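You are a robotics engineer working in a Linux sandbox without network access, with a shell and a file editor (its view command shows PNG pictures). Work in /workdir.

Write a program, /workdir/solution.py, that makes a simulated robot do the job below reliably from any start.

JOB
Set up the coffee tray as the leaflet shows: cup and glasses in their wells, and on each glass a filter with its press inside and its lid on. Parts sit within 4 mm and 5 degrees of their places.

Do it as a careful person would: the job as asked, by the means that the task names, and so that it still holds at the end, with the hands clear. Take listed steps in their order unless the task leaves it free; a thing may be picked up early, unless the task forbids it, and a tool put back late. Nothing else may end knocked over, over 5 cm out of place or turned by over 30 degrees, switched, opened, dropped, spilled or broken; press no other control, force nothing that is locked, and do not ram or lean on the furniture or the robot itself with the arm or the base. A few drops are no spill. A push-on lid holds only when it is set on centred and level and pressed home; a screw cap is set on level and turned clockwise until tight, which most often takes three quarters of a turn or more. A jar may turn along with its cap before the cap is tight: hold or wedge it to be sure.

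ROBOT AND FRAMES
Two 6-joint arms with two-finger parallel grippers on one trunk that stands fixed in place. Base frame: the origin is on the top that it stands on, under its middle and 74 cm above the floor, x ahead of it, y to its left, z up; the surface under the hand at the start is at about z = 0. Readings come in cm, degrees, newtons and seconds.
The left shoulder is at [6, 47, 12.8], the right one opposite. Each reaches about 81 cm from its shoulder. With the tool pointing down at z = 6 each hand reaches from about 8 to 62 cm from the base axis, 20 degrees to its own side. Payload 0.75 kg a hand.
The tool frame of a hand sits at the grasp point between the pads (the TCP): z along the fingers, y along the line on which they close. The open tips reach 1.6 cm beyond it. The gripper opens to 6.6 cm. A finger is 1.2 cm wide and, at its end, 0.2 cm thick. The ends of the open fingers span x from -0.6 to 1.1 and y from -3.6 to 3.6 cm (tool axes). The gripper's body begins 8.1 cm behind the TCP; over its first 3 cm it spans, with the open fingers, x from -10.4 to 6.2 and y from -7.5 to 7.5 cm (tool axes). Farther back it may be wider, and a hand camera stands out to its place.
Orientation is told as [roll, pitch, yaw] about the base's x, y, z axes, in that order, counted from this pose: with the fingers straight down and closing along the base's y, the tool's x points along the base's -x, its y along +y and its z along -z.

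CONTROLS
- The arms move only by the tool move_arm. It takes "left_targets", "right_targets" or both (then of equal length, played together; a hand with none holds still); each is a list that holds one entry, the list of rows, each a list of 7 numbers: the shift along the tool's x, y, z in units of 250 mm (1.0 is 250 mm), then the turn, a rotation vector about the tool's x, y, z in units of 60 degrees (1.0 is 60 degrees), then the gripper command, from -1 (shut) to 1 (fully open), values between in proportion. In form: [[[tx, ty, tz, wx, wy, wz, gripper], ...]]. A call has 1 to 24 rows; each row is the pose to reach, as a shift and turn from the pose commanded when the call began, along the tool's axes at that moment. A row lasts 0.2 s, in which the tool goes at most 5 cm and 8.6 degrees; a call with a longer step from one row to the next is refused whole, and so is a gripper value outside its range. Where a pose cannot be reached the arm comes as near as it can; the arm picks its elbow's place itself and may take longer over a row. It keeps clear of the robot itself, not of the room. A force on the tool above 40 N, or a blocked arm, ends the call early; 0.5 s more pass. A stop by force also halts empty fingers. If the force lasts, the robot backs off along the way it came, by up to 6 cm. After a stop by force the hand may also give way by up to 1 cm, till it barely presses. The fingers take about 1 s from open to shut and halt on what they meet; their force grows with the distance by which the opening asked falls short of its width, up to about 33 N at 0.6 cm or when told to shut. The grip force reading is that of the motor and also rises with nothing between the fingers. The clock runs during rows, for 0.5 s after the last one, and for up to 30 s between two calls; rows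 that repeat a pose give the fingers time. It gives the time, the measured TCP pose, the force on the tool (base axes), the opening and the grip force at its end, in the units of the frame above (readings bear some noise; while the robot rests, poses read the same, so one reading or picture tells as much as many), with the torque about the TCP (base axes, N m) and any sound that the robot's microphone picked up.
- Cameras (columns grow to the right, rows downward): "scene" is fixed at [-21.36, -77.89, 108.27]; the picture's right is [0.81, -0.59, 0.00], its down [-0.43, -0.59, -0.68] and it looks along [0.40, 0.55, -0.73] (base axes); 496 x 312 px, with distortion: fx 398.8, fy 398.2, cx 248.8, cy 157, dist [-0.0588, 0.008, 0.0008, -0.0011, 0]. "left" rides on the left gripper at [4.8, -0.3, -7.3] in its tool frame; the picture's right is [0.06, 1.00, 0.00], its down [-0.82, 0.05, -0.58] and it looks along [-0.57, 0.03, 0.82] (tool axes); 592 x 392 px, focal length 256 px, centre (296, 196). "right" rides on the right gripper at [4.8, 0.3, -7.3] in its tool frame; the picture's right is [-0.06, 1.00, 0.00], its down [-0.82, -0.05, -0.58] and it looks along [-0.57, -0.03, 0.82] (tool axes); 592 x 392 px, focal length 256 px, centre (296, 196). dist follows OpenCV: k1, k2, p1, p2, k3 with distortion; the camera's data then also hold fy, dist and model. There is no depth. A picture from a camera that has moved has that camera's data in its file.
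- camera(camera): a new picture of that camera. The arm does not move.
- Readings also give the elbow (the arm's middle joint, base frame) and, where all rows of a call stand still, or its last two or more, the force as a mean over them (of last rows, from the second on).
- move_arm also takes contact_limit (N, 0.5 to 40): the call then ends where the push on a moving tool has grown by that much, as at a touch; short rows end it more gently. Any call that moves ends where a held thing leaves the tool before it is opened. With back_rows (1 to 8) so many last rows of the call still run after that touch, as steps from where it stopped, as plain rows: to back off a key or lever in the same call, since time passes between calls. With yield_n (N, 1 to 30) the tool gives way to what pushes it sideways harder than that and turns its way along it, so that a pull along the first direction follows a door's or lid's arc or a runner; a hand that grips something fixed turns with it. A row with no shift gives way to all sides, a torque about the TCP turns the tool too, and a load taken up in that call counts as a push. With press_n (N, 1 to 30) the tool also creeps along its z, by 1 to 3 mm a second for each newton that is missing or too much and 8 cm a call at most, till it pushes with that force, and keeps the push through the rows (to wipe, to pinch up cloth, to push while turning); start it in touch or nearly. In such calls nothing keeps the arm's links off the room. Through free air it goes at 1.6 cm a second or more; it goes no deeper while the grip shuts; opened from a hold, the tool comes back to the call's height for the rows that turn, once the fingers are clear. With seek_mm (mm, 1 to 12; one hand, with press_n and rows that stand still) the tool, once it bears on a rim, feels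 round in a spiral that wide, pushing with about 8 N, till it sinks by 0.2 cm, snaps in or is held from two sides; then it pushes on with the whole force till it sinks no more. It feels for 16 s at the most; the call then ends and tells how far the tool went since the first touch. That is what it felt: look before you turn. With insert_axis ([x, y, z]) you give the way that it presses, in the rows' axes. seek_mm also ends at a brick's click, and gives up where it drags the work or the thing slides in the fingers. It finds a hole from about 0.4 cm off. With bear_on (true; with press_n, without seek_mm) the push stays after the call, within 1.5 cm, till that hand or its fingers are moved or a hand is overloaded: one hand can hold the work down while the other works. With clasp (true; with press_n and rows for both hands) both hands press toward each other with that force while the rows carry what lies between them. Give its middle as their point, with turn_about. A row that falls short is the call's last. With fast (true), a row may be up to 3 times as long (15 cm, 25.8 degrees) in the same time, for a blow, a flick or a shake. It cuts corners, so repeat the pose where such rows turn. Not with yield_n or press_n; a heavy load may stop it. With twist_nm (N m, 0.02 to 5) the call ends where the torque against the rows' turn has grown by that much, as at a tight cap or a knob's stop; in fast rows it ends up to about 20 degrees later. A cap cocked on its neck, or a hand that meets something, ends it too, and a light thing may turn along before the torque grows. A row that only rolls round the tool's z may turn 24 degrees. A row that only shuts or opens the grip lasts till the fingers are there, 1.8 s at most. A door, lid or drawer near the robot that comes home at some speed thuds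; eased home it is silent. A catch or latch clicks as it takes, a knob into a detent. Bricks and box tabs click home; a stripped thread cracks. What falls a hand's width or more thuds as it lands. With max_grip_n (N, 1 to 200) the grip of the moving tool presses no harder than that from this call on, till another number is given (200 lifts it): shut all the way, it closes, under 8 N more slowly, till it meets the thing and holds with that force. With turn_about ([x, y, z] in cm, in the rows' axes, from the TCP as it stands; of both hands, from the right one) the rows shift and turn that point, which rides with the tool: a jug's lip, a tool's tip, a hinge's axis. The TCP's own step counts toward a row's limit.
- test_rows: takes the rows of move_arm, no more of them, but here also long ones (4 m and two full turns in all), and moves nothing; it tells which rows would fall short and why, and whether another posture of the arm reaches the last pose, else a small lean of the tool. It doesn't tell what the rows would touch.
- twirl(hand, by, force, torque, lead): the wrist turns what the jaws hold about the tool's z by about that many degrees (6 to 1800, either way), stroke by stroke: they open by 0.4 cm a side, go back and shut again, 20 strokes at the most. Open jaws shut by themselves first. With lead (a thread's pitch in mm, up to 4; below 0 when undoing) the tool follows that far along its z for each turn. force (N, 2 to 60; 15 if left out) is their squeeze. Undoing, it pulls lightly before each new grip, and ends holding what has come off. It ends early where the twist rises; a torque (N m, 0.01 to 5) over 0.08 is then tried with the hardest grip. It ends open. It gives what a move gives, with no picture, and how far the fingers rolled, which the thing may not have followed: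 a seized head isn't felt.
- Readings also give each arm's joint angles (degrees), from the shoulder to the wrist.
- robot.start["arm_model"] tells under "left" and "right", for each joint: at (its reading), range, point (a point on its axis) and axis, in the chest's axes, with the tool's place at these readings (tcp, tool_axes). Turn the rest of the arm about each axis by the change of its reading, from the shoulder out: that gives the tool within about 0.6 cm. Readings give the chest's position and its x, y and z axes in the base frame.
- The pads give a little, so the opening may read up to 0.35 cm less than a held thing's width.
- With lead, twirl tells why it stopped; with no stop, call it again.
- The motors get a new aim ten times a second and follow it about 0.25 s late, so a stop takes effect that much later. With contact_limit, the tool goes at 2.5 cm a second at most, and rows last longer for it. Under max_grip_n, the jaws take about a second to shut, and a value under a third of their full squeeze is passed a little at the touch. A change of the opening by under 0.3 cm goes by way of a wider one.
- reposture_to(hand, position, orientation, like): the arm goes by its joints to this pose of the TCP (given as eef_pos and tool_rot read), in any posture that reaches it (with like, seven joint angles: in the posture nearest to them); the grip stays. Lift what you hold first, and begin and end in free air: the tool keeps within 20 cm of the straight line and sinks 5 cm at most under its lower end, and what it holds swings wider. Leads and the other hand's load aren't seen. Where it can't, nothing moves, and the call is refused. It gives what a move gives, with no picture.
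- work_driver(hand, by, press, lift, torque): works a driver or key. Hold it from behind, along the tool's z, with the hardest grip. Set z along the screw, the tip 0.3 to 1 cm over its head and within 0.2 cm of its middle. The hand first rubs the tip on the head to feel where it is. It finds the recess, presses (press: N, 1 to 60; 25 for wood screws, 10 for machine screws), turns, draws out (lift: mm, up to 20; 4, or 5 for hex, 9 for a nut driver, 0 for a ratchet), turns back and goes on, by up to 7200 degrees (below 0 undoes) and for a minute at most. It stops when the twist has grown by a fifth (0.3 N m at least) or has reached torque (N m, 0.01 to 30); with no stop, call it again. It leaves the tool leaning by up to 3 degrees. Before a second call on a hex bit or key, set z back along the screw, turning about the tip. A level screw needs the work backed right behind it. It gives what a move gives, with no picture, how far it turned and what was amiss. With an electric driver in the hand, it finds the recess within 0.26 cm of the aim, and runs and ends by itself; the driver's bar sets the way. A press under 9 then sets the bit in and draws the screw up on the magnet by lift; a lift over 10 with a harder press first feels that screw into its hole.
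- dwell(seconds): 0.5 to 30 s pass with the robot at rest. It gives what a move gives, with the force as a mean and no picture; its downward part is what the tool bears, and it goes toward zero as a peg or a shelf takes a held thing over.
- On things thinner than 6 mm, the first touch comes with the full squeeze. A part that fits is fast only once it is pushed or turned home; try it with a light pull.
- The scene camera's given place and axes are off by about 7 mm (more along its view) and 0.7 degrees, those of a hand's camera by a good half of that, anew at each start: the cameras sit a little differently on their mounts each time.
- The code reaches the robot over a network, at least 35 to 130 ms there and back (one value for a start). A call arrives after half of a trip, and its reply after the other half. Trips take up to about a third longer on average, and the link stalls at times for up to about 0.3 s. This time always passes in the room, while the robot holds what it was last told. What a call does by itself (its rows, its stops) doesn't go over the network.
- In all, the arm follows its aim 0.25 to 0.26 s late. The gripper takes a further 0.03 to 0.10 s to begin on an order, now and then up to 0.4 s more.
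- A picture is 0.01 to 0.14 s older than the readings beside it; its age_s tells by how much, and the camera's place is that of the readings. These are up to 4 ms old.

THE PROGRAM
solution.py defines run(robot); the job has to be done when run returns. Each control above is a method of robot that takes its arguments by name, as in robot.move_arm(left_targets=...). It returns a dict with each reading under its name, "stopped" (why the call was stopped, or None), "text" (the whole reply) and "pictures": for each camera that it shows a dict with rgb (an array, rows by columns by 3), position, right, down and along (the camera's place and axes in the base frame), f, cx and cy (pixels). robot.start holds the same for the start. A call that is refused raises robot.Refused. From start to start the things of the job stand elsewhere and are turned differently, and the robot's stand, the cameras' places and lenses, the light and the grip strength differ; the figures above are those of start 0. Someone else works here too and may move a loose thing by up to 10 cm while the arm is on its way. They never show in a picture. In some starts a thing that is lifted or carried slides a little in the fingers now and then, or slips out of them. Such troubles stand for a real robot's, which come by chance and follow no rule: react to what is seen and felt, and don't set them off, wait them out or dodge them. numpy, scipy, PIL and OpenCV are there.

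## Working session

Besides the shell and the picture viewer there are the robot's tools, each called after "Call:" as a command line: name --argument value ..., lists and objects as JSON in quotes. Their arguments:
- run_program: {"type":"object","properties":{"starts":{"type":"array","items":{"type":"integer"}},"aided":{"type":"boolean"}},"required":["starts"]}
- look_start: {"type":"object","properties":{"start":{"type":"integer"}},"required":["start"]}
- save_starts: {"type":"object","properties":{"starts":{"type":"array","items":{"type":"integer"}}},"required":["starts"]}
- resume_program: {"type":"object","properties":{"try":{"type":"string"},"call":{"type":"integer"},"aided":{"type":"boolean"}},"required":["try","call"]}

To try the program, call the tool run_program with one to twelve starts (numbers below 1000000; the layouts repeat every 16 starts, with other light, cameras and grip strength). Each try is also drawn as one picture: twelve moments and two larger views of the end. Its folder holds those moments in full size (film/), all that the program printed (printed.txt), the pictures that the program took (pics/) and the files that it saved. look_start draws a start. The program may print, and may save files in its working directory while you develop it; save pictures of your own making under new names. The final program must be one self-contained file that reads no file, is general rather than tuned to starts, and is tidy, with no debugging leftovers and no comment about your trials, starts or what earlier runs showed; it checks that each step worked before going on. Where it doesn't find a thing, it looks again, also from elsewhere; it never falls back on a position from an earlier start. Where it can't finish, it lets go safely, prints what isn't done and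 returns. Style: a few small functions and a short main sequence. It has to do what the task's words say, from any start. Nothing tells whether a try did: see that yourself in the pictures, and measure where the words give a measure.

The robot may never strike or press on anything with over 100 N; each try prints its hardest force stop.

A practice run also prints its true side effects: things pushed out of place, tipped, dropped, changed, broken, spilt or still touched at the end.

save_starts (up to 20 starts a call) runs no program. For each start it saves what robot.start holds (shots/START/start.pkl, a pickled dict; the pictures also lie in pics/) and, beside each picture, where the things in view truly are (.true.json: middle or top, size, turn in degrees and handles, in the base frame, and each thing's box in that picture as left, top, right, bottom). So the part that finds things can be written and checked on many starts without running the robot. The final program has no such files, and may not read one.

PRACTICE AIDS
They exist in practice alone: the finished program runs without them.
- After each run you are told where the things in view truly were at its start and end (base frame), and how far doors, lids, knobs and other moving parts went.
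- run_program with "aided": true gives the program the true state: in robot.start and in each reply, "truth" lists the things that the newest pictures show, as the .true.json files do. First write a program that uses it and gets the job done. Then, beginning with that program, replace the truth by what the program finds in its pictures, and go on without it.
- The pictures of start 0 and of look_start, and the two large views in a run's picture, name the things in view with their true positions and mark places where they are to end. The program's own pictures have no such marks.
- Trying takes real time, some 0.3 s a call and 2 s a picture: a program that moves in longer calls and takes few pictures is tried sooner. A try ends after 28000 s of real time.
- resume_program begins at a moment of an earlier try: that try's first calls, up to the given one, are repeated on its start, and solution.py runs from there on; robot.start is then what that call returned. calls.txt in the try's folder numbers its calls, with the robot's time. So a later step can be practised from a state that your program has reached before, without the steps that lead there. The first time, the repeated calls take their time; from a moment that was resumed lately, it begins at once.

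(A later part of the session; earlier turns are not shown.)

View /workdir/m_left.png

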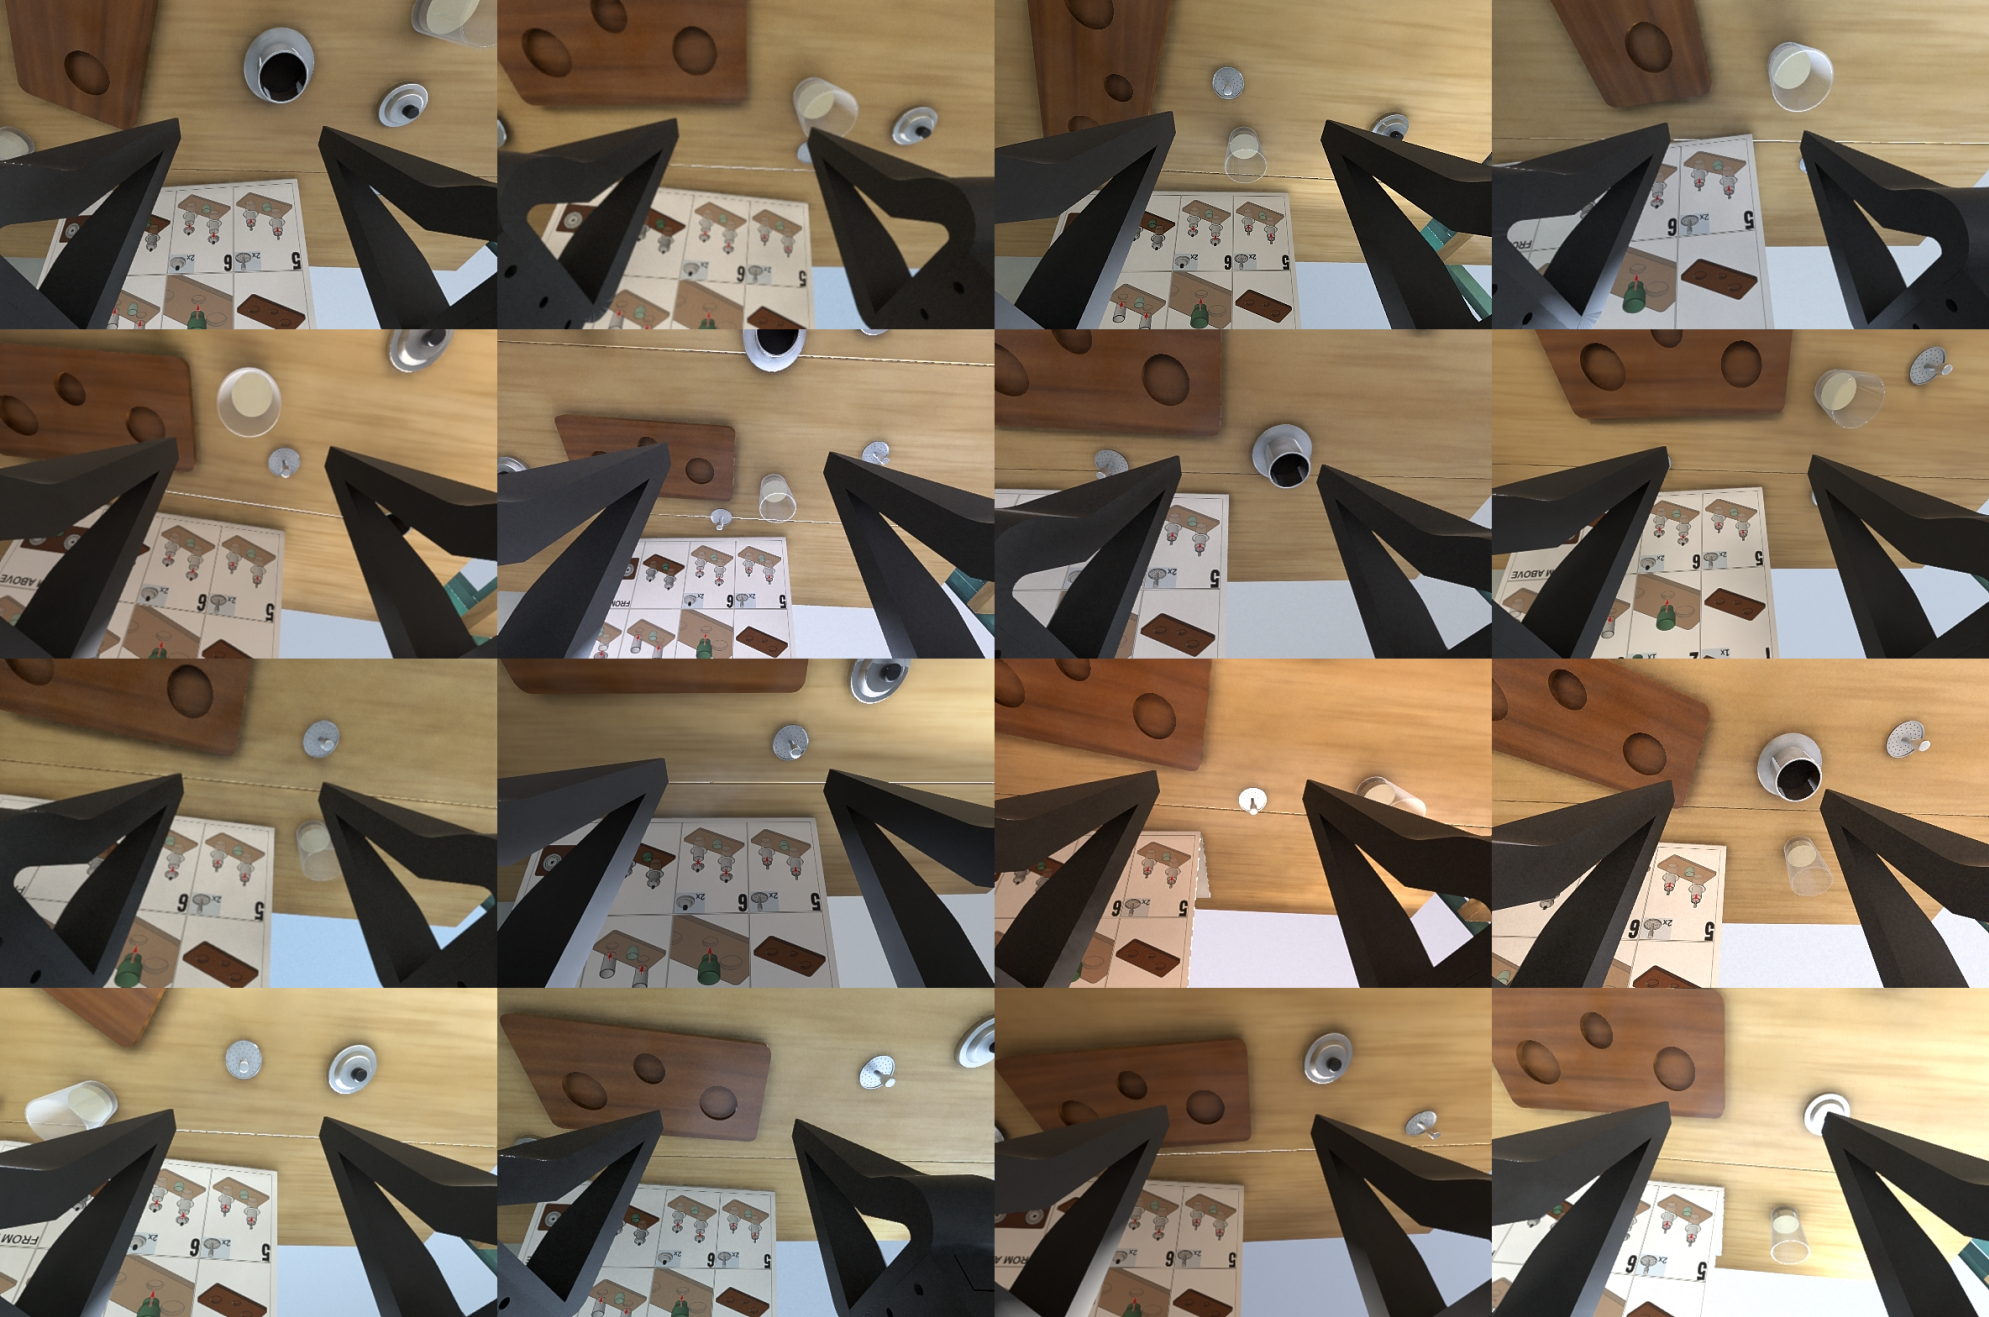

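```bash
mkdir -p /workdir/dev; cd /workdir; cat > dev/base.py <<'EOF'
import numpy as np, cv2, pickle, time
from scipy.spatial.transform import Rotation as Rot
R0 = np.diag([-1., 1., -1.])
SH = {'left': np.array([6., 47., 12.8]), 'right': np.array([6., -47., 12.8])}
def tool_R(rpy): return Rot.from_euler('xyz', rpy, degrees=True).as_matrix() @ R0
def aim(yaw, lean=0.): return Rot.from_euler('yz', [-lean, yaw], degrees=True).as_matrix() @ R0
LOG = []
class Arm:
    def __init__(s, robot, side):
        s.r, s.side, s.grip = robot, side, 1.
        s.take(robot.start)
    def take(s, o):
        s.o = o
        s.p = np.array(o[s.side + '_eef_pos']); s.R = tool_R(o[s.side + '_tool_rot'])
        s.f = np.array(o[s.side + '_force']); s.gap = o[s.side + '_finger_gap']
        return o
    def move(s, p=None, R=None, grip=None, step=4.5, hold=0, **kw):
        p = s.p if p is None else np.asarray(p, float); R = s.R if R is None else R
        if grip is not None: s.grip = grip
        d = s.R.T @ (p - s.p); w = Rot.from_matrix(s.R.T @ R).as_rotvec(degrees=True)
        n = int(max(1, np.ceil(np.linalg.norm(d) / step), np.ceil(np.linalg.norm(w) / 8)))
        n = min(n, 24 - hold)
        rows = [[*(d * k / n / 25), *(w * k / n / 60), s.grip] for k in list(range(1, n + 1)) + [n] * hold]
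        rows = [[float(v) for v in r] for r in rows]
        o = s.take(s.r.move_arm(**{s.side + '_targets': [rows]}, **kw))
        LOG.append(('move', s.side, p.copy(), R.copy(), {k: v for k, v in o.items() if k != 'pictures'}))
        return o
    def snap(s, tag=''):
        o = s.r.camera(camera=s.side)
        LOG.append(('snap', s.side, tag, o))
        return o
def dump(name='log.pkl'):
    pickle.dump(LOG, open(name, 'wb'))
EOF
cat > dev/e1.py <<'EOF'
def run(robot):
    print(robot.start.keys())
    print(robot.start.get('truth'))
    L, Rr = Arm(robot, 'left'), Arm(robot, 'right')
    t=time.time()
    o = Rr.move([25, -35, 25], aim(0))
    print(time.time()-t, o['text'], o.keys(), list(o.get('pictures', {})))
    o = L.move([38, 10, 24], aim(-5, 35)); print(o['text'])
    t=time.time()
    o = L.snap('leaf'); print(time.time()-t, o['text'], o.keys())
    L.move([46, 18, 22], aim(-5, 35)); L.snap('leaf')
    L.move([48, 0, 22], aim(-5, 35)); L.snap('leaf')
    L.move([48, 18, 14], aim(-5, 35)); L.snap('leaf')
    L.move([48, 0, 14], aim(-5, 35)); L.snap('leaf')
    L.move([38, 10, 24], aim(-5, 35))
    L.move([36, 25, 24], aim(-30, 0))
    for name, (x, y), z in [('filter', (37.2, 22.1), 9), ('glass', (31.1, 38.3), 11), ('lid', (41.7, 38.9), 6.5), ('press', (56, 41.7), 7), ('tray', (30, 1.4), 12)]:
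        az = np.degrees(np.arctan2(y - 47, x - 6))
        L.move([L.p[0], L.p[1], 16])
        L.move([x, y, 16], aim(az)); L.snap(name)
        o = L.move([x, y, z], aim(az)); L.snap(name)
        print(name, L.p - [x, y, z], L.f, o['stopped'])
    dump()
EOF
cat dev/base.py dev/e1.py > solution.py
```

```text
(no output)
```

Call:
run_program --starts '[0]' --aided true

```text
start 0: the program ran to its end; ended at 31 s after 38 calls; force stops 0; side effects: none; picture: runs/002_start0/film.png
truly, at the start (base frame, cm): coffee tray middle [30.0, 1.4, 0.8], turned -24.0 degrees; coffee glass middle [31.1, 38.3, 3.9], turned -107.0 degrees; coffee filter middle [37.2, 22.1, 2.9], turned 112.0 degrees; filter press middle [56.0, 41.7, 1.9], turned 121.0 degrees; filter lid middle [41.7, 38.9, 1.7], turned 71.0 degrees; coffee glass middle [48.7, -17.8, 3.9], turned 98.0 degrees; coffee filter middle [38.2, -19.4, 2.9], turned -72.0 degrees; filter press middle [48.5, -28.9, 1.9], turned 80.0 degrees; filter lid middle [39.3, -40.6, 1.7], turned 73.0 degrees; green tea cup middle [22.7, -16.9, 2.2], turned 147.0 degrees; leaflet middle [66.7, 7.2, 13.3], turned -83.0 degrees
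truly, at the end (base frame, cm): coffee tray middle [30.0, 1.4, 0.8], turned -24.0 degrees; coffee glass middle [31.1, 38.3, 3.9], turned -107.0 degrees; coffee filter middle [37.2, 22.1, 2.9], turned 112.0 degrees; filter press middle [56.0, 41.7, 1.9], turned 121.0 degrees; filter lid middle [41.7, 38.9, 1.7], turned 71.0 degrees; coffee glass middle [48.7, -17.8, 3.9], turned 98.0 degrees; coffee filter middle [38.2, -19.4, 2.9], turned -72.0 degrees; filter press middle [48.5, -28.9, 1.9], turned 80.0 degrees; filter lid middle [39.3, -40.6, 1.7], turned 73.0 degrees; green tea cup middle [22.7, -16.9, 2.2], turned 147.0 degrees; leaflet middle [66.7, 7.2, 13.3], turned -83.0 degrees
: 0, 'foot_top_z': [0.0, 3.3]}, {'name': 'green tea cup', 'centre': [22.7, -16.9, 2.2], 'size': [5.0, 5.0, 4.4], 'yaw': 147.0, 'tilt': 0, 'foot_top_z': [0.0, 4.4]}, {'name': 'leaflet', 'centre': [66.7, 7.2, 13.3], 'size': [42.0, 19.3, 26.5], 'yaw': -83.0, 'tilt': 0, 'foot_top_z': [0.0, 26.5]}]
0.7998857498168945 time: 1.8
left_eef_pos: [36.78, 19.64, 21.32]
left_tool_rot: [0.7, 0.7, -0.3]
left_force: [-0.7, 0.7, 0.0]
left_moment: [-0.08, -0.09, 0.04]
left_finger_gap: 6.6
left_grasp_force: 0.1
left_joint angles: [41.6, 10.9, 0.0, 78.8, 0.0, 91.3, 41.3]
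left_elbow: [14.61, 39.3, 41.1]
right_eef_pos: [25.08, -34.77, 25.0]
right_tool_rot: [0.4, -0.2, 0.1]
right_force: [2.6, 2.2, 2.6]
right_moment: [0.1, -0.08, -0.03]
right_finger_gap: 6.6
right_grasp_force: 0.0
right_joint angles: [32.4, -25.2, 0.0, 110.4, 0.3, 94.4, 32.3]
right_elbow: [-0.21, -50.89, 42.49]
right joints allow a turn about the tool's z of: [140.0, -200.0]
chest position: [-0.01, 0.0, 12.79]
chest axes: [[1.0, 0.0, 0.0], [0.0, 1.0, 0.0], [0.0, 0.0, 1.0]] dict_keys(['stopped', 'text', 'time', 'left_eef_pos', 'left_tool_rot', 'left_force', 'left_moment', 'left_finger_gap', 'left_grasp_force', 'left_joint angles', 'left_elbow', 'right_eef_pos', 'right_tool_rot', 'right_force', 'right_moment', 'right_finger_gap', 'right_grasp_force', 'right_joint angles', 'right_elbow', "right joints allow a turn about the tool's z of", 'chest position', 'chest axes', 'truth', 'pictures']) []
time: 3.3
left_eef_pos: [37.85, 10.05, 24.33]
left_tool_rot: [-0.6, -35.0, -4.8]
left_force: [2.4, -1.6, 3.1]
left_moment: [0.06, 0.1, 0.08]
left_finger_gap: 6.6
left_grasp_force: 0.0
left_joint angles: [60.2, 10.3, 0.0, 80.7, -29.8, 69.6, 61.0]
left_elbow: [11.6, 37.21, 41.18]
right_eef_pos: [24.97, -34.87, 24.95]
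right_tool_rot: [0.3, 0.0, 0.2]
right_force: [3.3, 1.7, 1.2]
right_moment: [0.09, -0.08, 0.03]
right_finger_gap: 6.6
right_grasp_force: 0.1
right_joint angles: [32.4, -25.3, 0.0, 110.6, 0.3, 94.6, 32.2]
right_elbow: [-0.31, -50.99, 42.49]
left joints allow a turn about the tool's z of: [230.0, -110.0]
chest position: [-0.01, 0.0, 12.79]
chest axes: [[1.0, 0.0, 0.0], [0.0, 1.0, 0.0], [0.0, 0.0, 1.0]]
0.47307467460632324 taken dict_keys(['stopped', 'text', 'taken', 'truth', 'pictures'])
filter [ 0.33 -0.23  0.68] [ 0.6 -0.1  1.5] None
glass [-0.36  0.03  0.43] [ 0.7 -0.1  2.5] None
lid [ 0.45 -0.06  0.7 ] [-0.1 -0.4  1.4] None
press [0.4  0.06 0.6 ] [ 1.2 -0.5  2.9] None
tray [ 0.4  -0.1   0.53] [ 1.  -1.7  3.2] None
```

```bash
cd /workdir; ls runs/002_start0 runs/002_start0/pics; cat runs/002_start0/calls.txt | cut -c1-150 | head -12; python3 -c "
import cv2,glob,numpy as np
fs=sorted(glob.glob('runs/002_start0/pics/*left.png'))
print(fs)
ims=[cv2.rotate(cv2.imread(f),cv2.ROTATE_180) for f in fs[-15:-10]]
ims=[cv2.resize(i,None,fx=1.6,fy=1.6,interpolation=cv2.INTER_CUBIC) for i in ims]
cv2.imwrite('v.png',np.vstack([np.hstack(ims[0:2]),np.hstack(ims[3:5])]))
"
```

```text
runs/002_start0:
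calls.txt
film
film.png
log.pkl
pics
printed.txt
solution.py

runs/002_start0/pics:
000_left.json
000_left.png
000_right.json
000_right.png
000_scene.json
000_scene.png
003_left.json
003_left.png
005_left.json
005_left.png
008_left.json
008_left.png
010_left.json
010_left.png
012_left.json
012_left.png
018_left.json
018_left.png
020_left.json
020_left.png
024_left.json
024_left.png
026_left.json
026_left.png
029_left.json
029_left.png
031_left.json
031_left.png
035_left.json
035_left.png
037_left.json
037_left.png
041_left.json
041_left.png
043_left.json
043_left.png
1 1.8 s move_arm
2 3.3 s move_arm
3 3.4 s camera
4 4.6 s move_arm
5 4.6 s camera
6 6.3 s move_arm
7 6.4 s camera
8 8.2 s move_arm
9 8.2 s camera
10 9.8 s move_arm
11 9.9 s camera
12 11.3 s move_arm
['runs/002_start0/pics/000_left.png', 'runs/002_start0/pics/003_left.png', 'runs/002_start0/pics/005_left.png', 'runs/002_start0/pics/008_left.png', 'runs/002_start0/pics/010_left.png', 'runs/002_start0/pics/012_left.png', 'runs/002_start0/pics/018_left.png', 'runs/002_start0/pics/020_left.png', 'runs/002_start0/pics/024_left.png', 'runs/002_start0/pics/026_left.png', 'runs/002_start0/pics/029_left.png', 'runs/002_start0/pics/031_left.png', 'runs/002_start0/pics/035_left.png', 'runs/002_start0/pics/037_left.png', 'runs/002_start0/pics/041_left.png', 'runs/002_start0/pics/043_left.png']
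```

View /workdir/v.png

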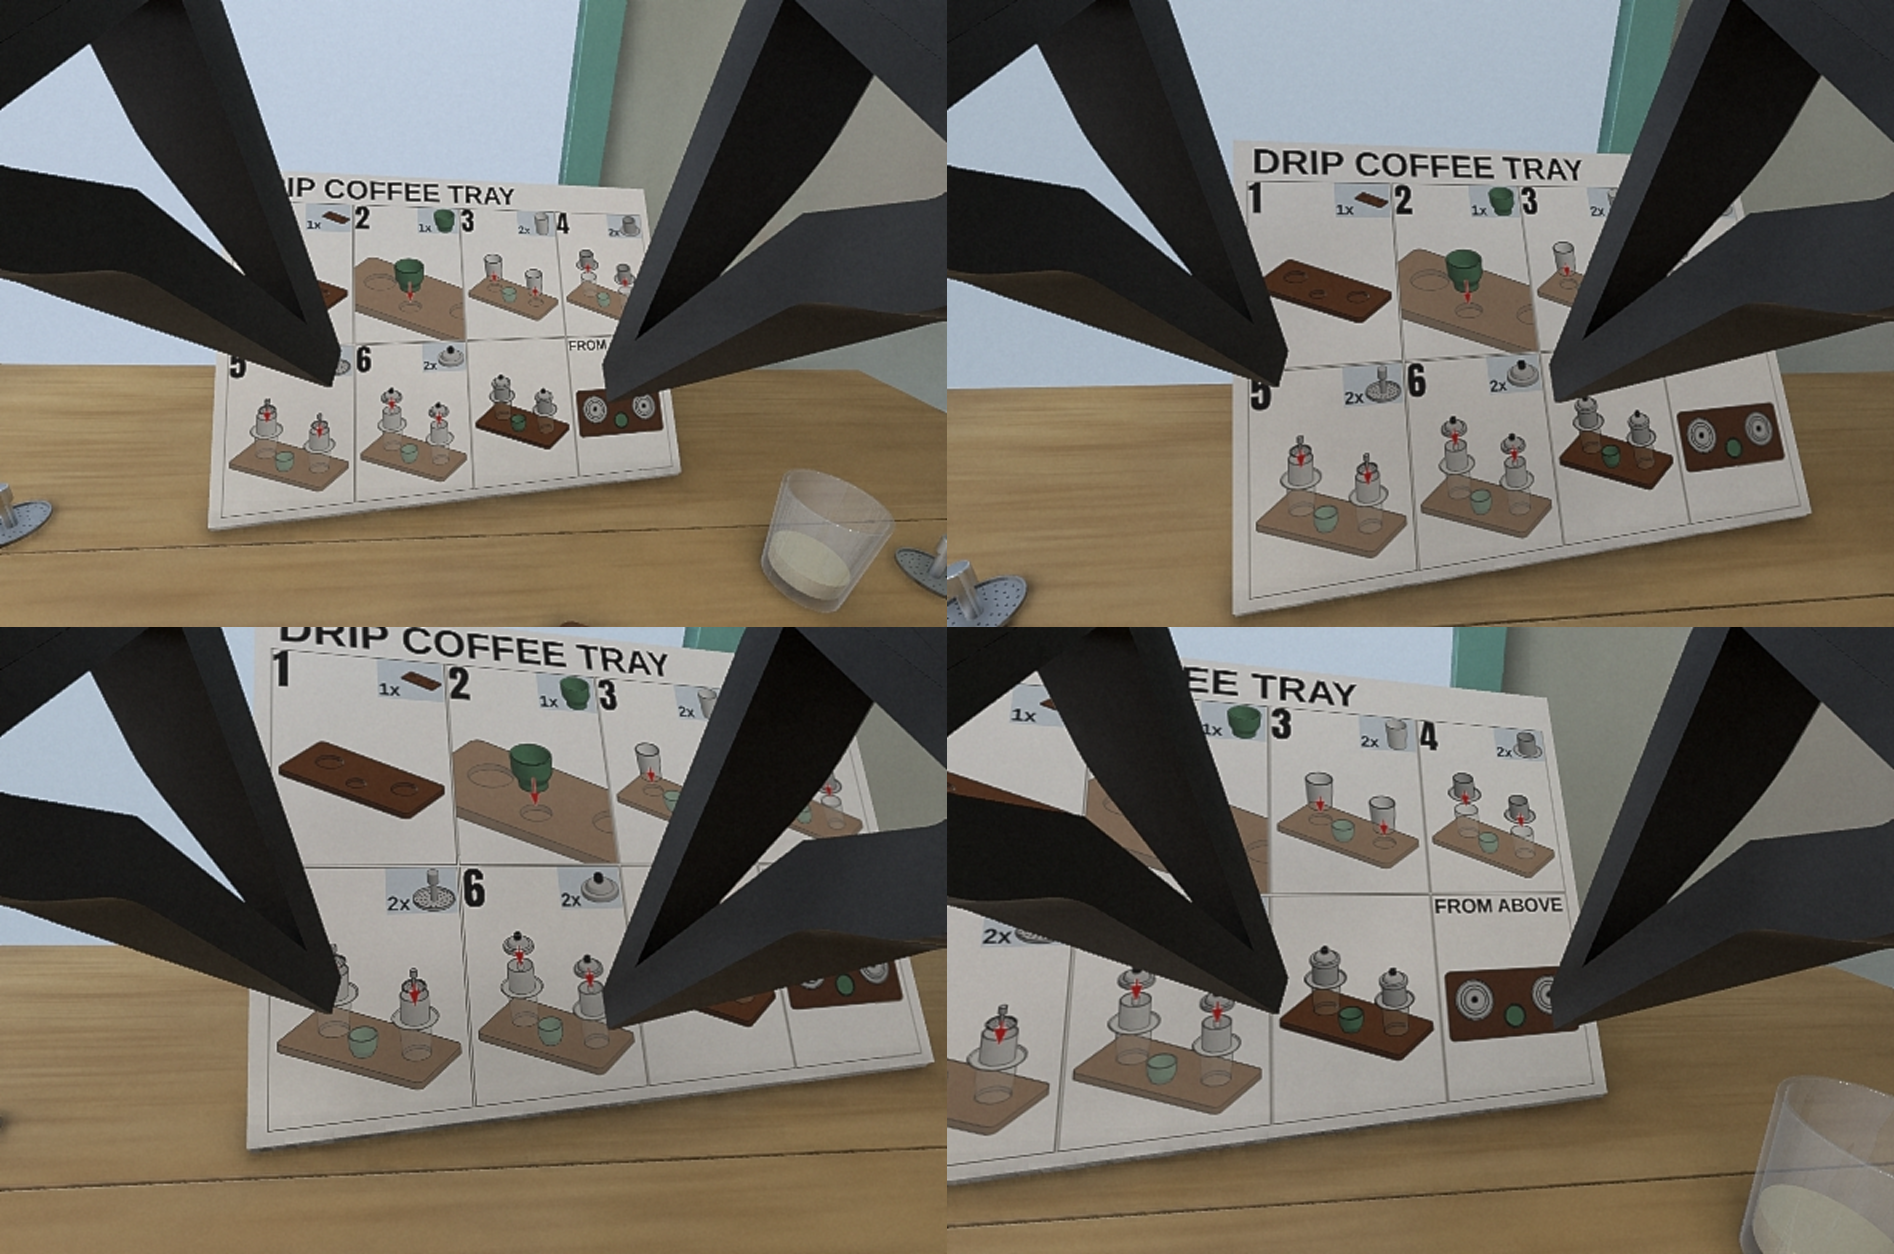

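```bash
cd /workdir; python3 -c "
import cv2,glob,numpy as np
fs=sorted(glob.glob('runs/002_start0/pics/*left.png'))
ims=[cv2.rotate(cv2.imread(f),cv2.ROTATE_180) for f in fs[-10:]]
ims=[cv2.resize(i[172:,186:406],None,fx=1.8,fy=1.8,interpolation=cv2.INTER_CUBIC) for i in ims]
cv2.imwrite('v.png',np.vstack([np.hstack(ims[0::2]),np.hstack(ims[1::2])]))
"
```

```text
(no output)
```

View /workdir/v.png

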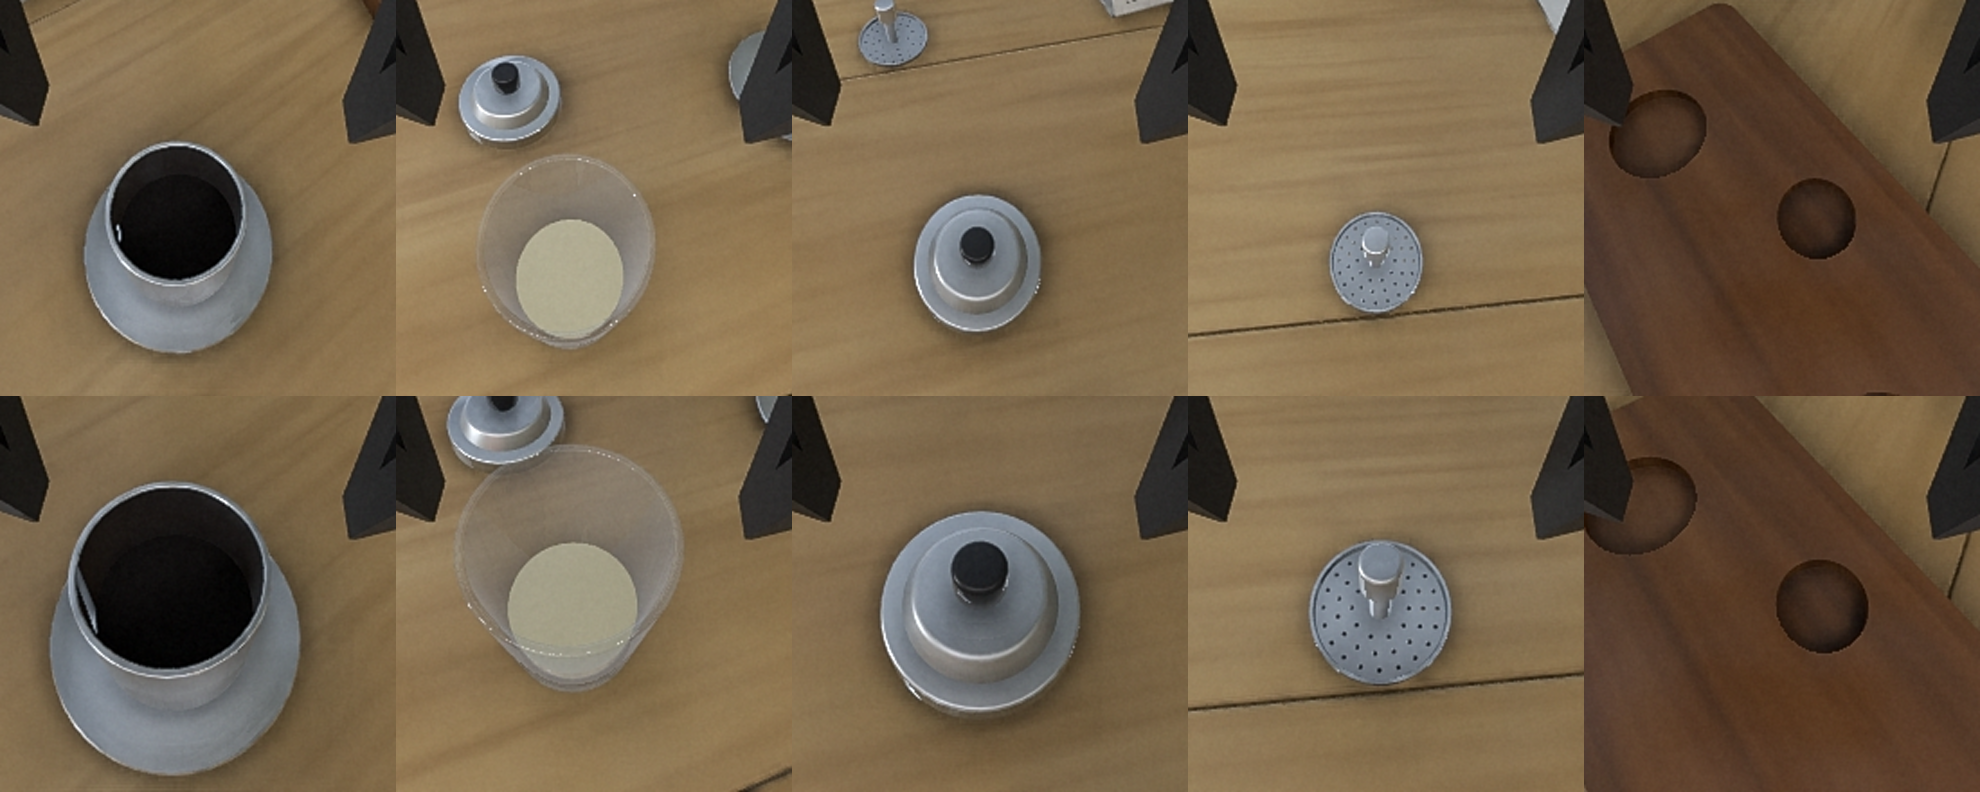

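```bash
cd /workdir; cat > dev/e2.py <<'EOF'
def run(robot):
    L, Rr = Arm(robot, 'left'), Arm(robot, 'right')
    def side(A, name, x, y, yaw, back, z, lean=45):
        u = np.array([np.cos(np.radians(yaw)), np.sin(np.radians(yaw)), 0])
        p = np.array([x, y, 0]) - back * u
        A.move([A.p[0], A.p[1], 16]); A.move(p + [0, 0, 16], aim(yaw, lean))
        for zz in z:
            A.move(p + [0, 0, zz], aim(yaw, lean)); A.move(p + [0, 0, zz], aim(yaw, lean)); A.snap(name)
            print(name, A.p - p - [0, 0, zz], A.o['stopped'])
    Rr.move([25, -35, 25], aim(0))
    side(L, 'filter', 37.2, 22.1, -25, 5.5, [8, 4])
    side(L, 'glass', 31.1, 38.3, -15, 5, [8, 4])
    side(L, 'lid', 41.7, 38.9, -65, 4.5, [6, 3.5])
    side(L, 'press', 56, 41.7, -25, 3, [6, 3.5])
    L.move([L.p[0], L.p[1], 20]); L.move([25, 35, 25], aim(-20))
    Rr.take(L.o)
    side(Rr, 'cup', 22.7, -16.9, 55, 4, [7, 3.5])
    Rr.move([Rr.p[0], Rr.p[1], 16]); Rr.move([22.7, -16.9, 14], aim(55)); Rr.snap('cup')
    Rr.move([22.7, -16.9, 8], aim(55)); Rr.snap('cup')
    side(Rr, 'lid', 39.3, -40.6, 10, 4.5, [3.5])
    Rr.move([Rr.p[0], Rr.p[1], 20])
    for (x, y, z, yaw, lean) in [(30,0,22,60,0),(30,0,14,60,0),(30,0,8,60,0),(26,0,14,60,0),(30,-4,14,60,0),(30,0,14,30,0),(30,0,14,0,0),(30,0,14,-30,0),(30,0,14,90,0),(30,0,14,120,0),(30,0,20,60,-15),(30,0,20,60,-30),(28,-4,14,60,15),(30,0,14,60,0)]:
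        Rr.move([x, y, z], aim(yaw, lean)); Rr.snap('tray')
    Rr.move([25, -35, 25], aim(0))
    L.take(Rr.o)
    for (x, y, z, yaw, lean) in [(30,3,22,-60,0),(30,3,14,-60,0),(30,3,8,-60,0),(26,3,14,-60,0),(30,7,14,-60,0),(30,3,14,-30,0),(30,3,14,0,0),(30,3,14,30,0),(30,3,14,-90,0),(30,3,14,-120,0),(30,3,20,-60,-15),(30,3,20,-60,-30),(28,7,14,-60,15),(30,3,14,-60,0)]:
        L.move([x, y, z], aim(yaw, lean)); L.snap('tray')
    dump()
EOF
cat dev/base.py dev/e2.py > solution.py
```

```text
(no output)
```

Call:
run_program --starts '[0]' --aided true

```text
start 0: the program ran to its end; ended at 85 s after 111 calls; force stops 0; side effects: none; picture: runs/003_start0/film.png
truly, at the start (base frame, cm): coffee tray middle [30.0, 1.4, 0.8], turned -24.0 degrees; coffee glass middle [31.1, 38.3, 3.9], turned -107.0 degrees; coffee filter middle [37.2, 22.1, 2.9], turned 112.0 degrees; filter press middle [56.0, 41.7, 1.9], turned 121.0 degrees; filter lid middle [41.7, 38.9, 1.7], turned 71.0 degrees; coffee glass middle [48.7, -17.8, 3.9], turned 98.0 degrees; coffee filter middle [38.2, -19.4, 2.9], turned -72.0 degrees; filter press middle [48.5, -28.9, 1.9], turned 80.0 degrees; filter lid middle [39.3, -40.6, 1.7], turned 73.0 degrees; green tea cup middle [22.7, -16.9, 2.2], turned 147.0 degrees; leaflet middle [66.7, 7.2, 13.3], turned -83.0 degrees
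truly, at the end (base frame, cm): coffee tray middle [30.0, 1.4, 0.8], turned -24.0 degrees; coffee glass middle [31.1, 38.3, 3.9], turned -107.0 degrees; coffee filter middle [37.2, 22.1, 2.9], turned 112.0 degrees; filter press middle [56.0, 41.7, 1.9], turned 121.0 degrees; filter lid middle [41.7, 38.9, 1.7], turned 71.0 degrees; coffee glass middle [48.7, -17.8, 3.9], turned 98.0 degrees; coffee filter middle [38.2, -19.4, 2.9], turned -72.0 degrees; filter press middle [48.5, -28.9, 1.9], turned 80.0 degrees; filter lid middle [39.3, -40.6, 1.7], turned 73.0 degrees; green tea cup middle [22.7, -16.9, 2.2], turned 147.0 degrees; leaflet middle [66.7, 7.2, 13.3], turned -83.0 degrees
filter [ 0.05469283  0.00559956 -0.06      ] None
filter [-0.05530717 -0.05440044 -0.05      ] None
glass [-0.10037087  0.07590477 -0.09      ] None
glass [-3.70868555e-04  2.59047745e-02  3.00000000e+00] None
lid [-0.02821782  0.00161496 -0.15      ] None
lid [-0.04821782 -0.05838504 -0.12      ] None
press [ 0.11892336  0.00214521 -0.05      ] None
press [-0.09107664  0.00214521 -0.15      ] None
cup [-0.04569425  0.04660818  0.        ] None
cup [ 0.03430575 -0.00339182 -0.05      ] None
lid [ 0.12163489 -0.1885832   0.07      ] None
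```

```bash
cd /workdir; python3 -c "
import cv2,glob,numpy as np,pickle
log=pickle.load(open('runs/003_start0/log.pkl','rb'))
sn=[l for l in log if l[0]=='snap']
print([(i,l[1],l[2]) for i,l in enumerate(sn)])
def g(i):
    l=sn[i]; p=l[3]['pictures'][l[1]]; print(i,p['position'],p['along'])
    im=cv2.rotate(p['rgb'][:,:,::-1].copy(),cv2.ROTATE_180)
    return cv2.resize(im[70:330,186:406],None,fx=2.2,fy=2.2,interpolation=cv2.INTER_CUBIC)
cv2.imwrite('v.png',np.vstack([np.hstack([g(i) for i in (1,3,5,7)]),np.hstack([g(i) for i in (9,8,11,12)])]))
"
```

```text
[(0, 'left', 'filter'), (1, 'left', 'filter'), (2, 'left', 'glass'), (3, 'left', 'glass'), (4, 'left', 'lid'), (5, 'left', 'lid'), (6, 'left', 'press'), (7, 'left', 'press'), (8, 'right', 'cup'), (9, 'right', 'cup'), (10, 'right', 'cup'), (11, 'right', 'cup'), (12, 'right', 'lid'), (13, 'right', 'tray'), (14, 'right', 'tray'), (15, 'right', 'tray'), (16, 'right', 'tray'), (17, 'right', 'tray'), (18, 'right', 'tray'), (19, 'right', 'tray'), (20, 'right', 'tray'), (21, 'right', 'tray'), (22, 'right', 'tray'), (23, 'right', 'tray'), (24, 'right', 'tray'), (25, 'right', 'tray'), (26, 'right', 'tray'), (27, 'left', 'tray'), (28, 'left', 'tray'), (29, 'left', 'tray'), (30, 'left', 'tray'), (31, 'left', 'tray'), (32, 'left', 'tray'), (33, 'left', 'tray'), (34, 'left', 'tray'), (35, 'left', 'tray'), (36, 'left', 'tray'), (37, 'left', 'tray'), (38, 'left', 'tray'), (39, 'left', 'tray'), (40, 'left', 'tray')]
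1 [24.35 27.74  5.8 ] [ 0.9029 -0.3945 -0.1705]
3 [17.97 41.52  8.85] [ 0.9593 -0.2228 -0.1736]
5 [35.88 50.48  5.2 ] [ 0.4484 -0.8776 -0.1696]
7 [45.33 46.27  5.23] [ 0.9079 -0.3795 -0.1776]
9 [ 15.29 -26.93   5.15] [ 0.596   0.7845 -0.1712]
8 [ 15.37 -27.     8.72] [ 0.5757  0.7987 -0.1753]
11 [ 19.87 -20.31  15.79] [ 0.3553  0.4537 -0.8173]
12 [ 26.5  -42.67   5.26] [ 0.9765  0.1307 -0.171 ]
```

View /workdir/v.png

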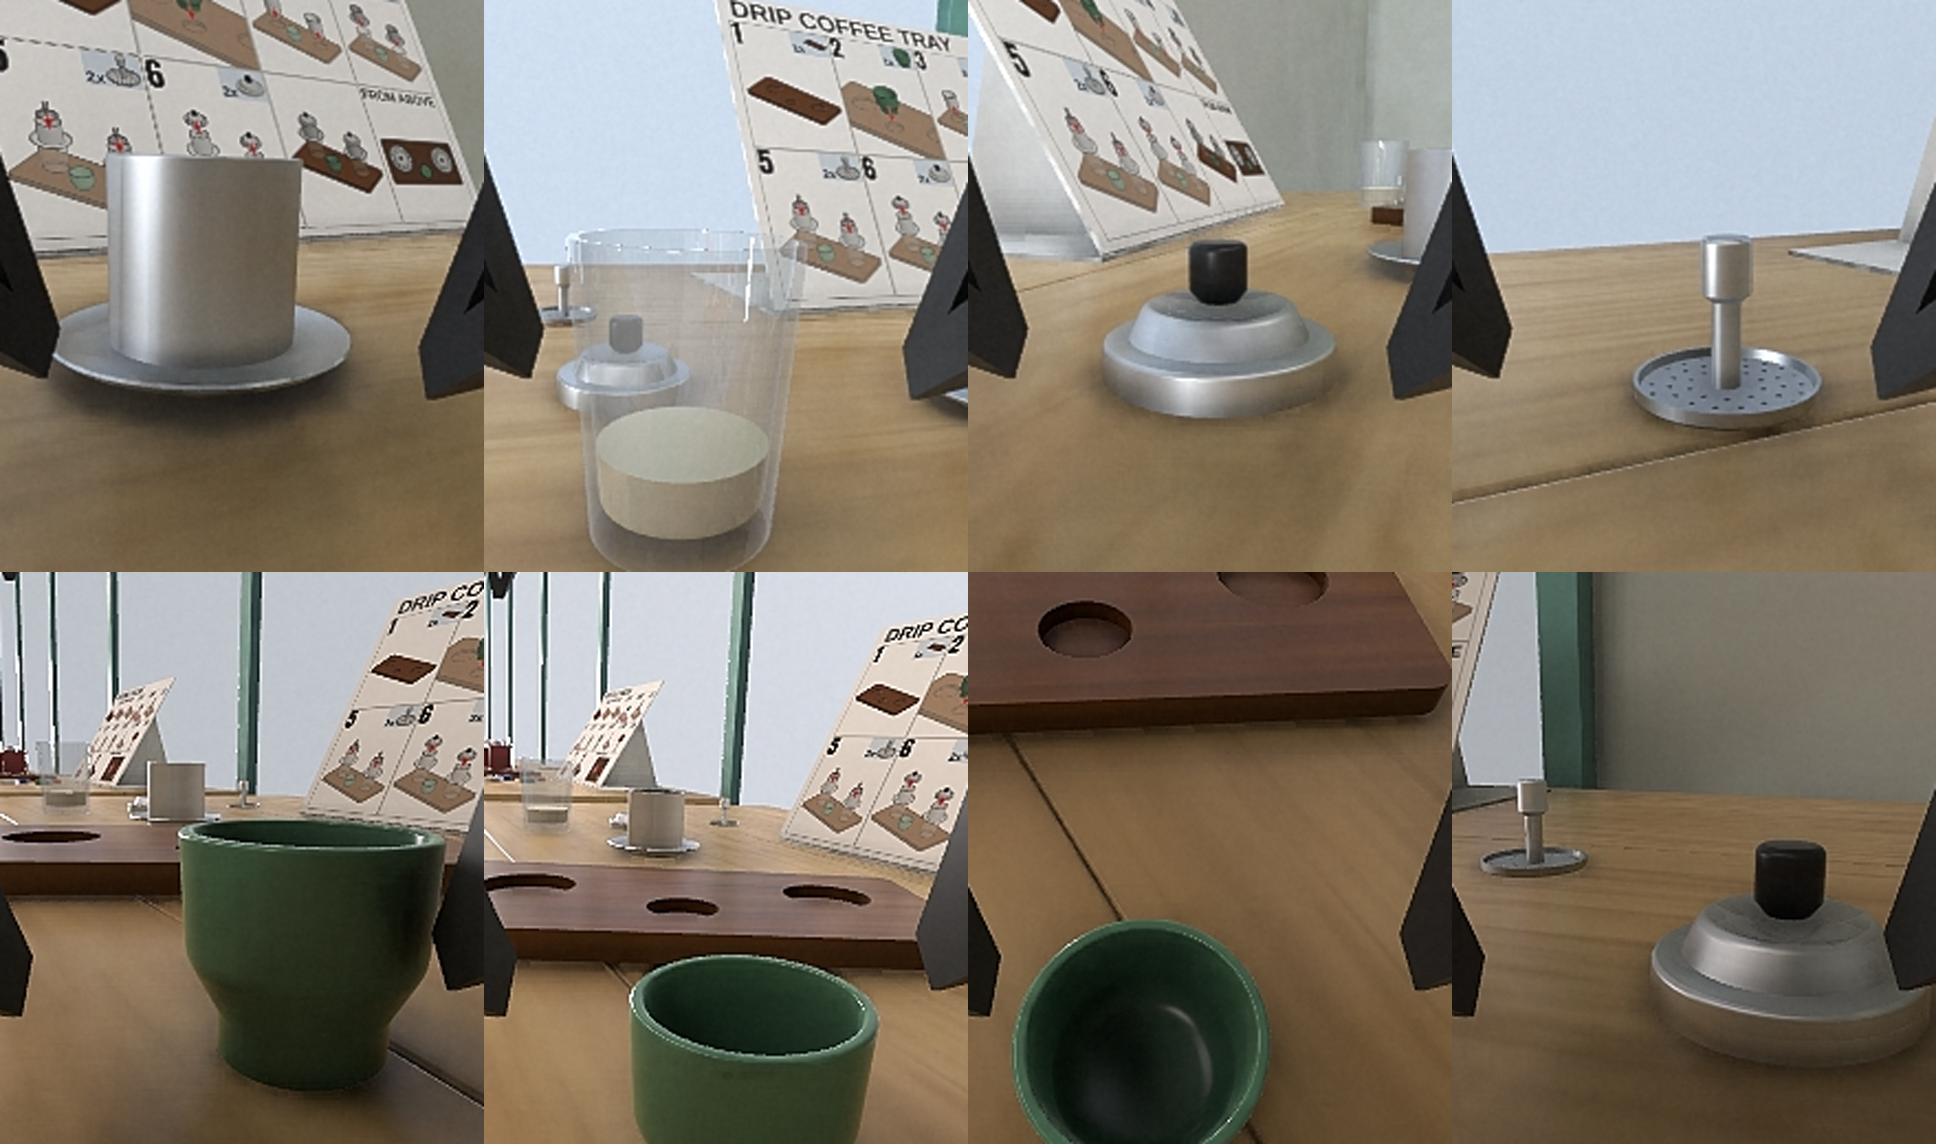

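```bash
cd /workdir; python3 -c "
import cv2,glob,numpy as np,pickle
log=pickle.load(open('runs/003_start0/log.pkl','rb'))
sn=[l for l in log if l[0]=='snap']
def g(i):
    l=sn[i]; p=l[3]['pictures'][l[1]]
    im=cv2.rotate(p['rgb'][:,:,::-1].copy(),cv2.ROTATE_180)
    return im
cv2.imwrite('v.png',np.vstack([np.hstack([g(i) for i in (13,15,24)]),np.hstack([g(i) for i in (28,37,38)])]))
"
```

```text
(no output)
```

View /workdir/v.png

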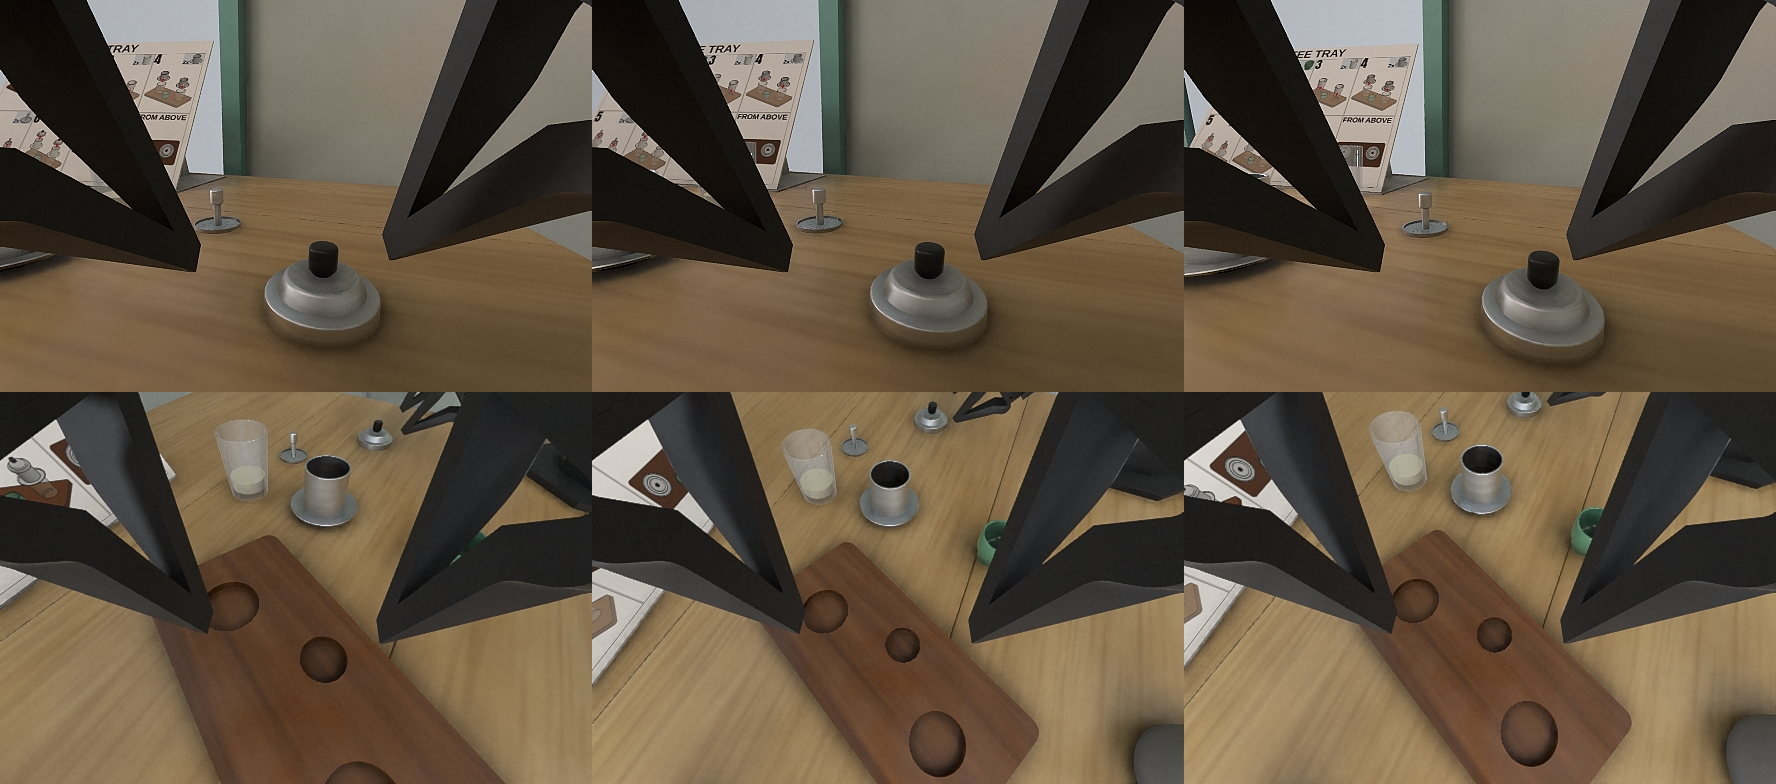

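```bash
cd /workdir; python3 -c "
import cv2,glob,numpy as np,pickle
log=pickle.load(open('runs/003_start0/log.pkl','rb'))
k=0
for l in log:
    if l[0]=='move':
        o=l[4]; s=l[1]
        e=np.array(o[s+'_eef_pos'])-l[2]
        if np.linalg.norm(e)>1.2 or o['stopped']:
            k+=1
            if k<8: print(s,l[2].round(1),e.round(1),o[s+'_tool_rot'],o[s+'_joint angles'],o[s+'_force'],o['stopped'],[ (a,b) for a,b in o.items() if a not in ('text','truth') and not a.startswith(('left_','right_','chest'))])
"
```

```text
left [32.2 24.4 16. ] [-0.2  0.4 -1.2] [1.9, -43.8, -26.8] [51.1, -21.5, 0.0, 138.6, -41.0, 28.7, 55.6] [0.4, -0.1, -3.8] None [('stopped', None), ('time', 9.5), ("left joints allow a turn about the tool's z of", [230.0, -120.0])]
left [26.3 39.6  4. ] [-0.  0.  3.] [0.0, -44.9, -14.9] [29.5, -45.3, 0.0, 169.7, -41.8, 15.4, 51.1] [0.0, -0.9, 1.2] None [('stopped', None), ('time', 13.4), ('left hand out of reach, approached as far as the arm can', "row 1 (row 1: the arm would meet the robot's body; short by 2.9 cm and 0.0 degrees)"), ("left joints allow a turn about the tool's z of", [50.0, -50.0])]
left [26.3 39.6  4. ] [-0.  0.  3.] [0.4, -44.9, -15.4] [29.5, -45.1, 0.0, 169.7, -42.2, 15.4, 51.2] [-0.3, -0.7, 0.6] None [('stopped', None), ('time', 14.2), ('left hand out of reach, approached as far as the arm can', "row 1 (row 1: the arm would meet the robot's body; short by 3.0 cm and 0.0 degrees)"), ("left joints allow a turn about the tool's z of", [50.0, -50.0])]
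left [53.2 43.  20. ] [-0.2  0.  -1.7] [-1.5, -43.1, -23.4] [-3.1, 0.8, 0.0, 108.2, 33.4, 36.4, -48.2] [-0.1, -0.4, -3.7] None [('stopped', None), ('time', 29.1), ("left joints allow a turn about the tool's z of", [120.0, -220.0])]
right [ 22.8 -16.5  16. ] [-0.1 -0.2 -1.2] [0.2, 1.5, 55.1] [60.9, 0.4, 0.0, 105.1, 0.3, 76.0, 5.7] [0.4, 0.5, -2.6] None [('stopped', None), ('time', 44.4), ("right joints allow a turn about the tool's z of", [160.0, -180.0])]
right [ 34.9 -41.4   3.5] [0.  0.1 4.6] [1.2, -45.8, 9.4] [11.3, -23.9, 0.0, 157.2, -13.2, 0.9, 14.4] [0.4, 1.3, 3.1] None [('stopped', None), ('time', 47.9), ('right hand out of reach, approached as far as the arm can', "row 3 (row 3: the arm can't take that pose from this posture; short by 4.3 cm and 1.0 degrees)"), ("right joints allow a turn about the tool's z of", [230.0, -300.0])]
right [ 35.  -41.6  20. ] [ -0.4   0.  -13.7] [0.0, -44.1, 10.2] [11.2, -20.3, 0.0, 158.4, 18.9, -2.2, -18.2] [0.3, 2.6, -4.1] None [('stopped', None), ('time', 50.1), ('right hand out of reach, approached as far as the arm can', "row 1 (row 1: the arm can't take that pose from this posture; short by 0.6 cm and 0.0 degrees)"), ("right joints allow a turn about the tool's z of", [240.0, -170.0])]
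```

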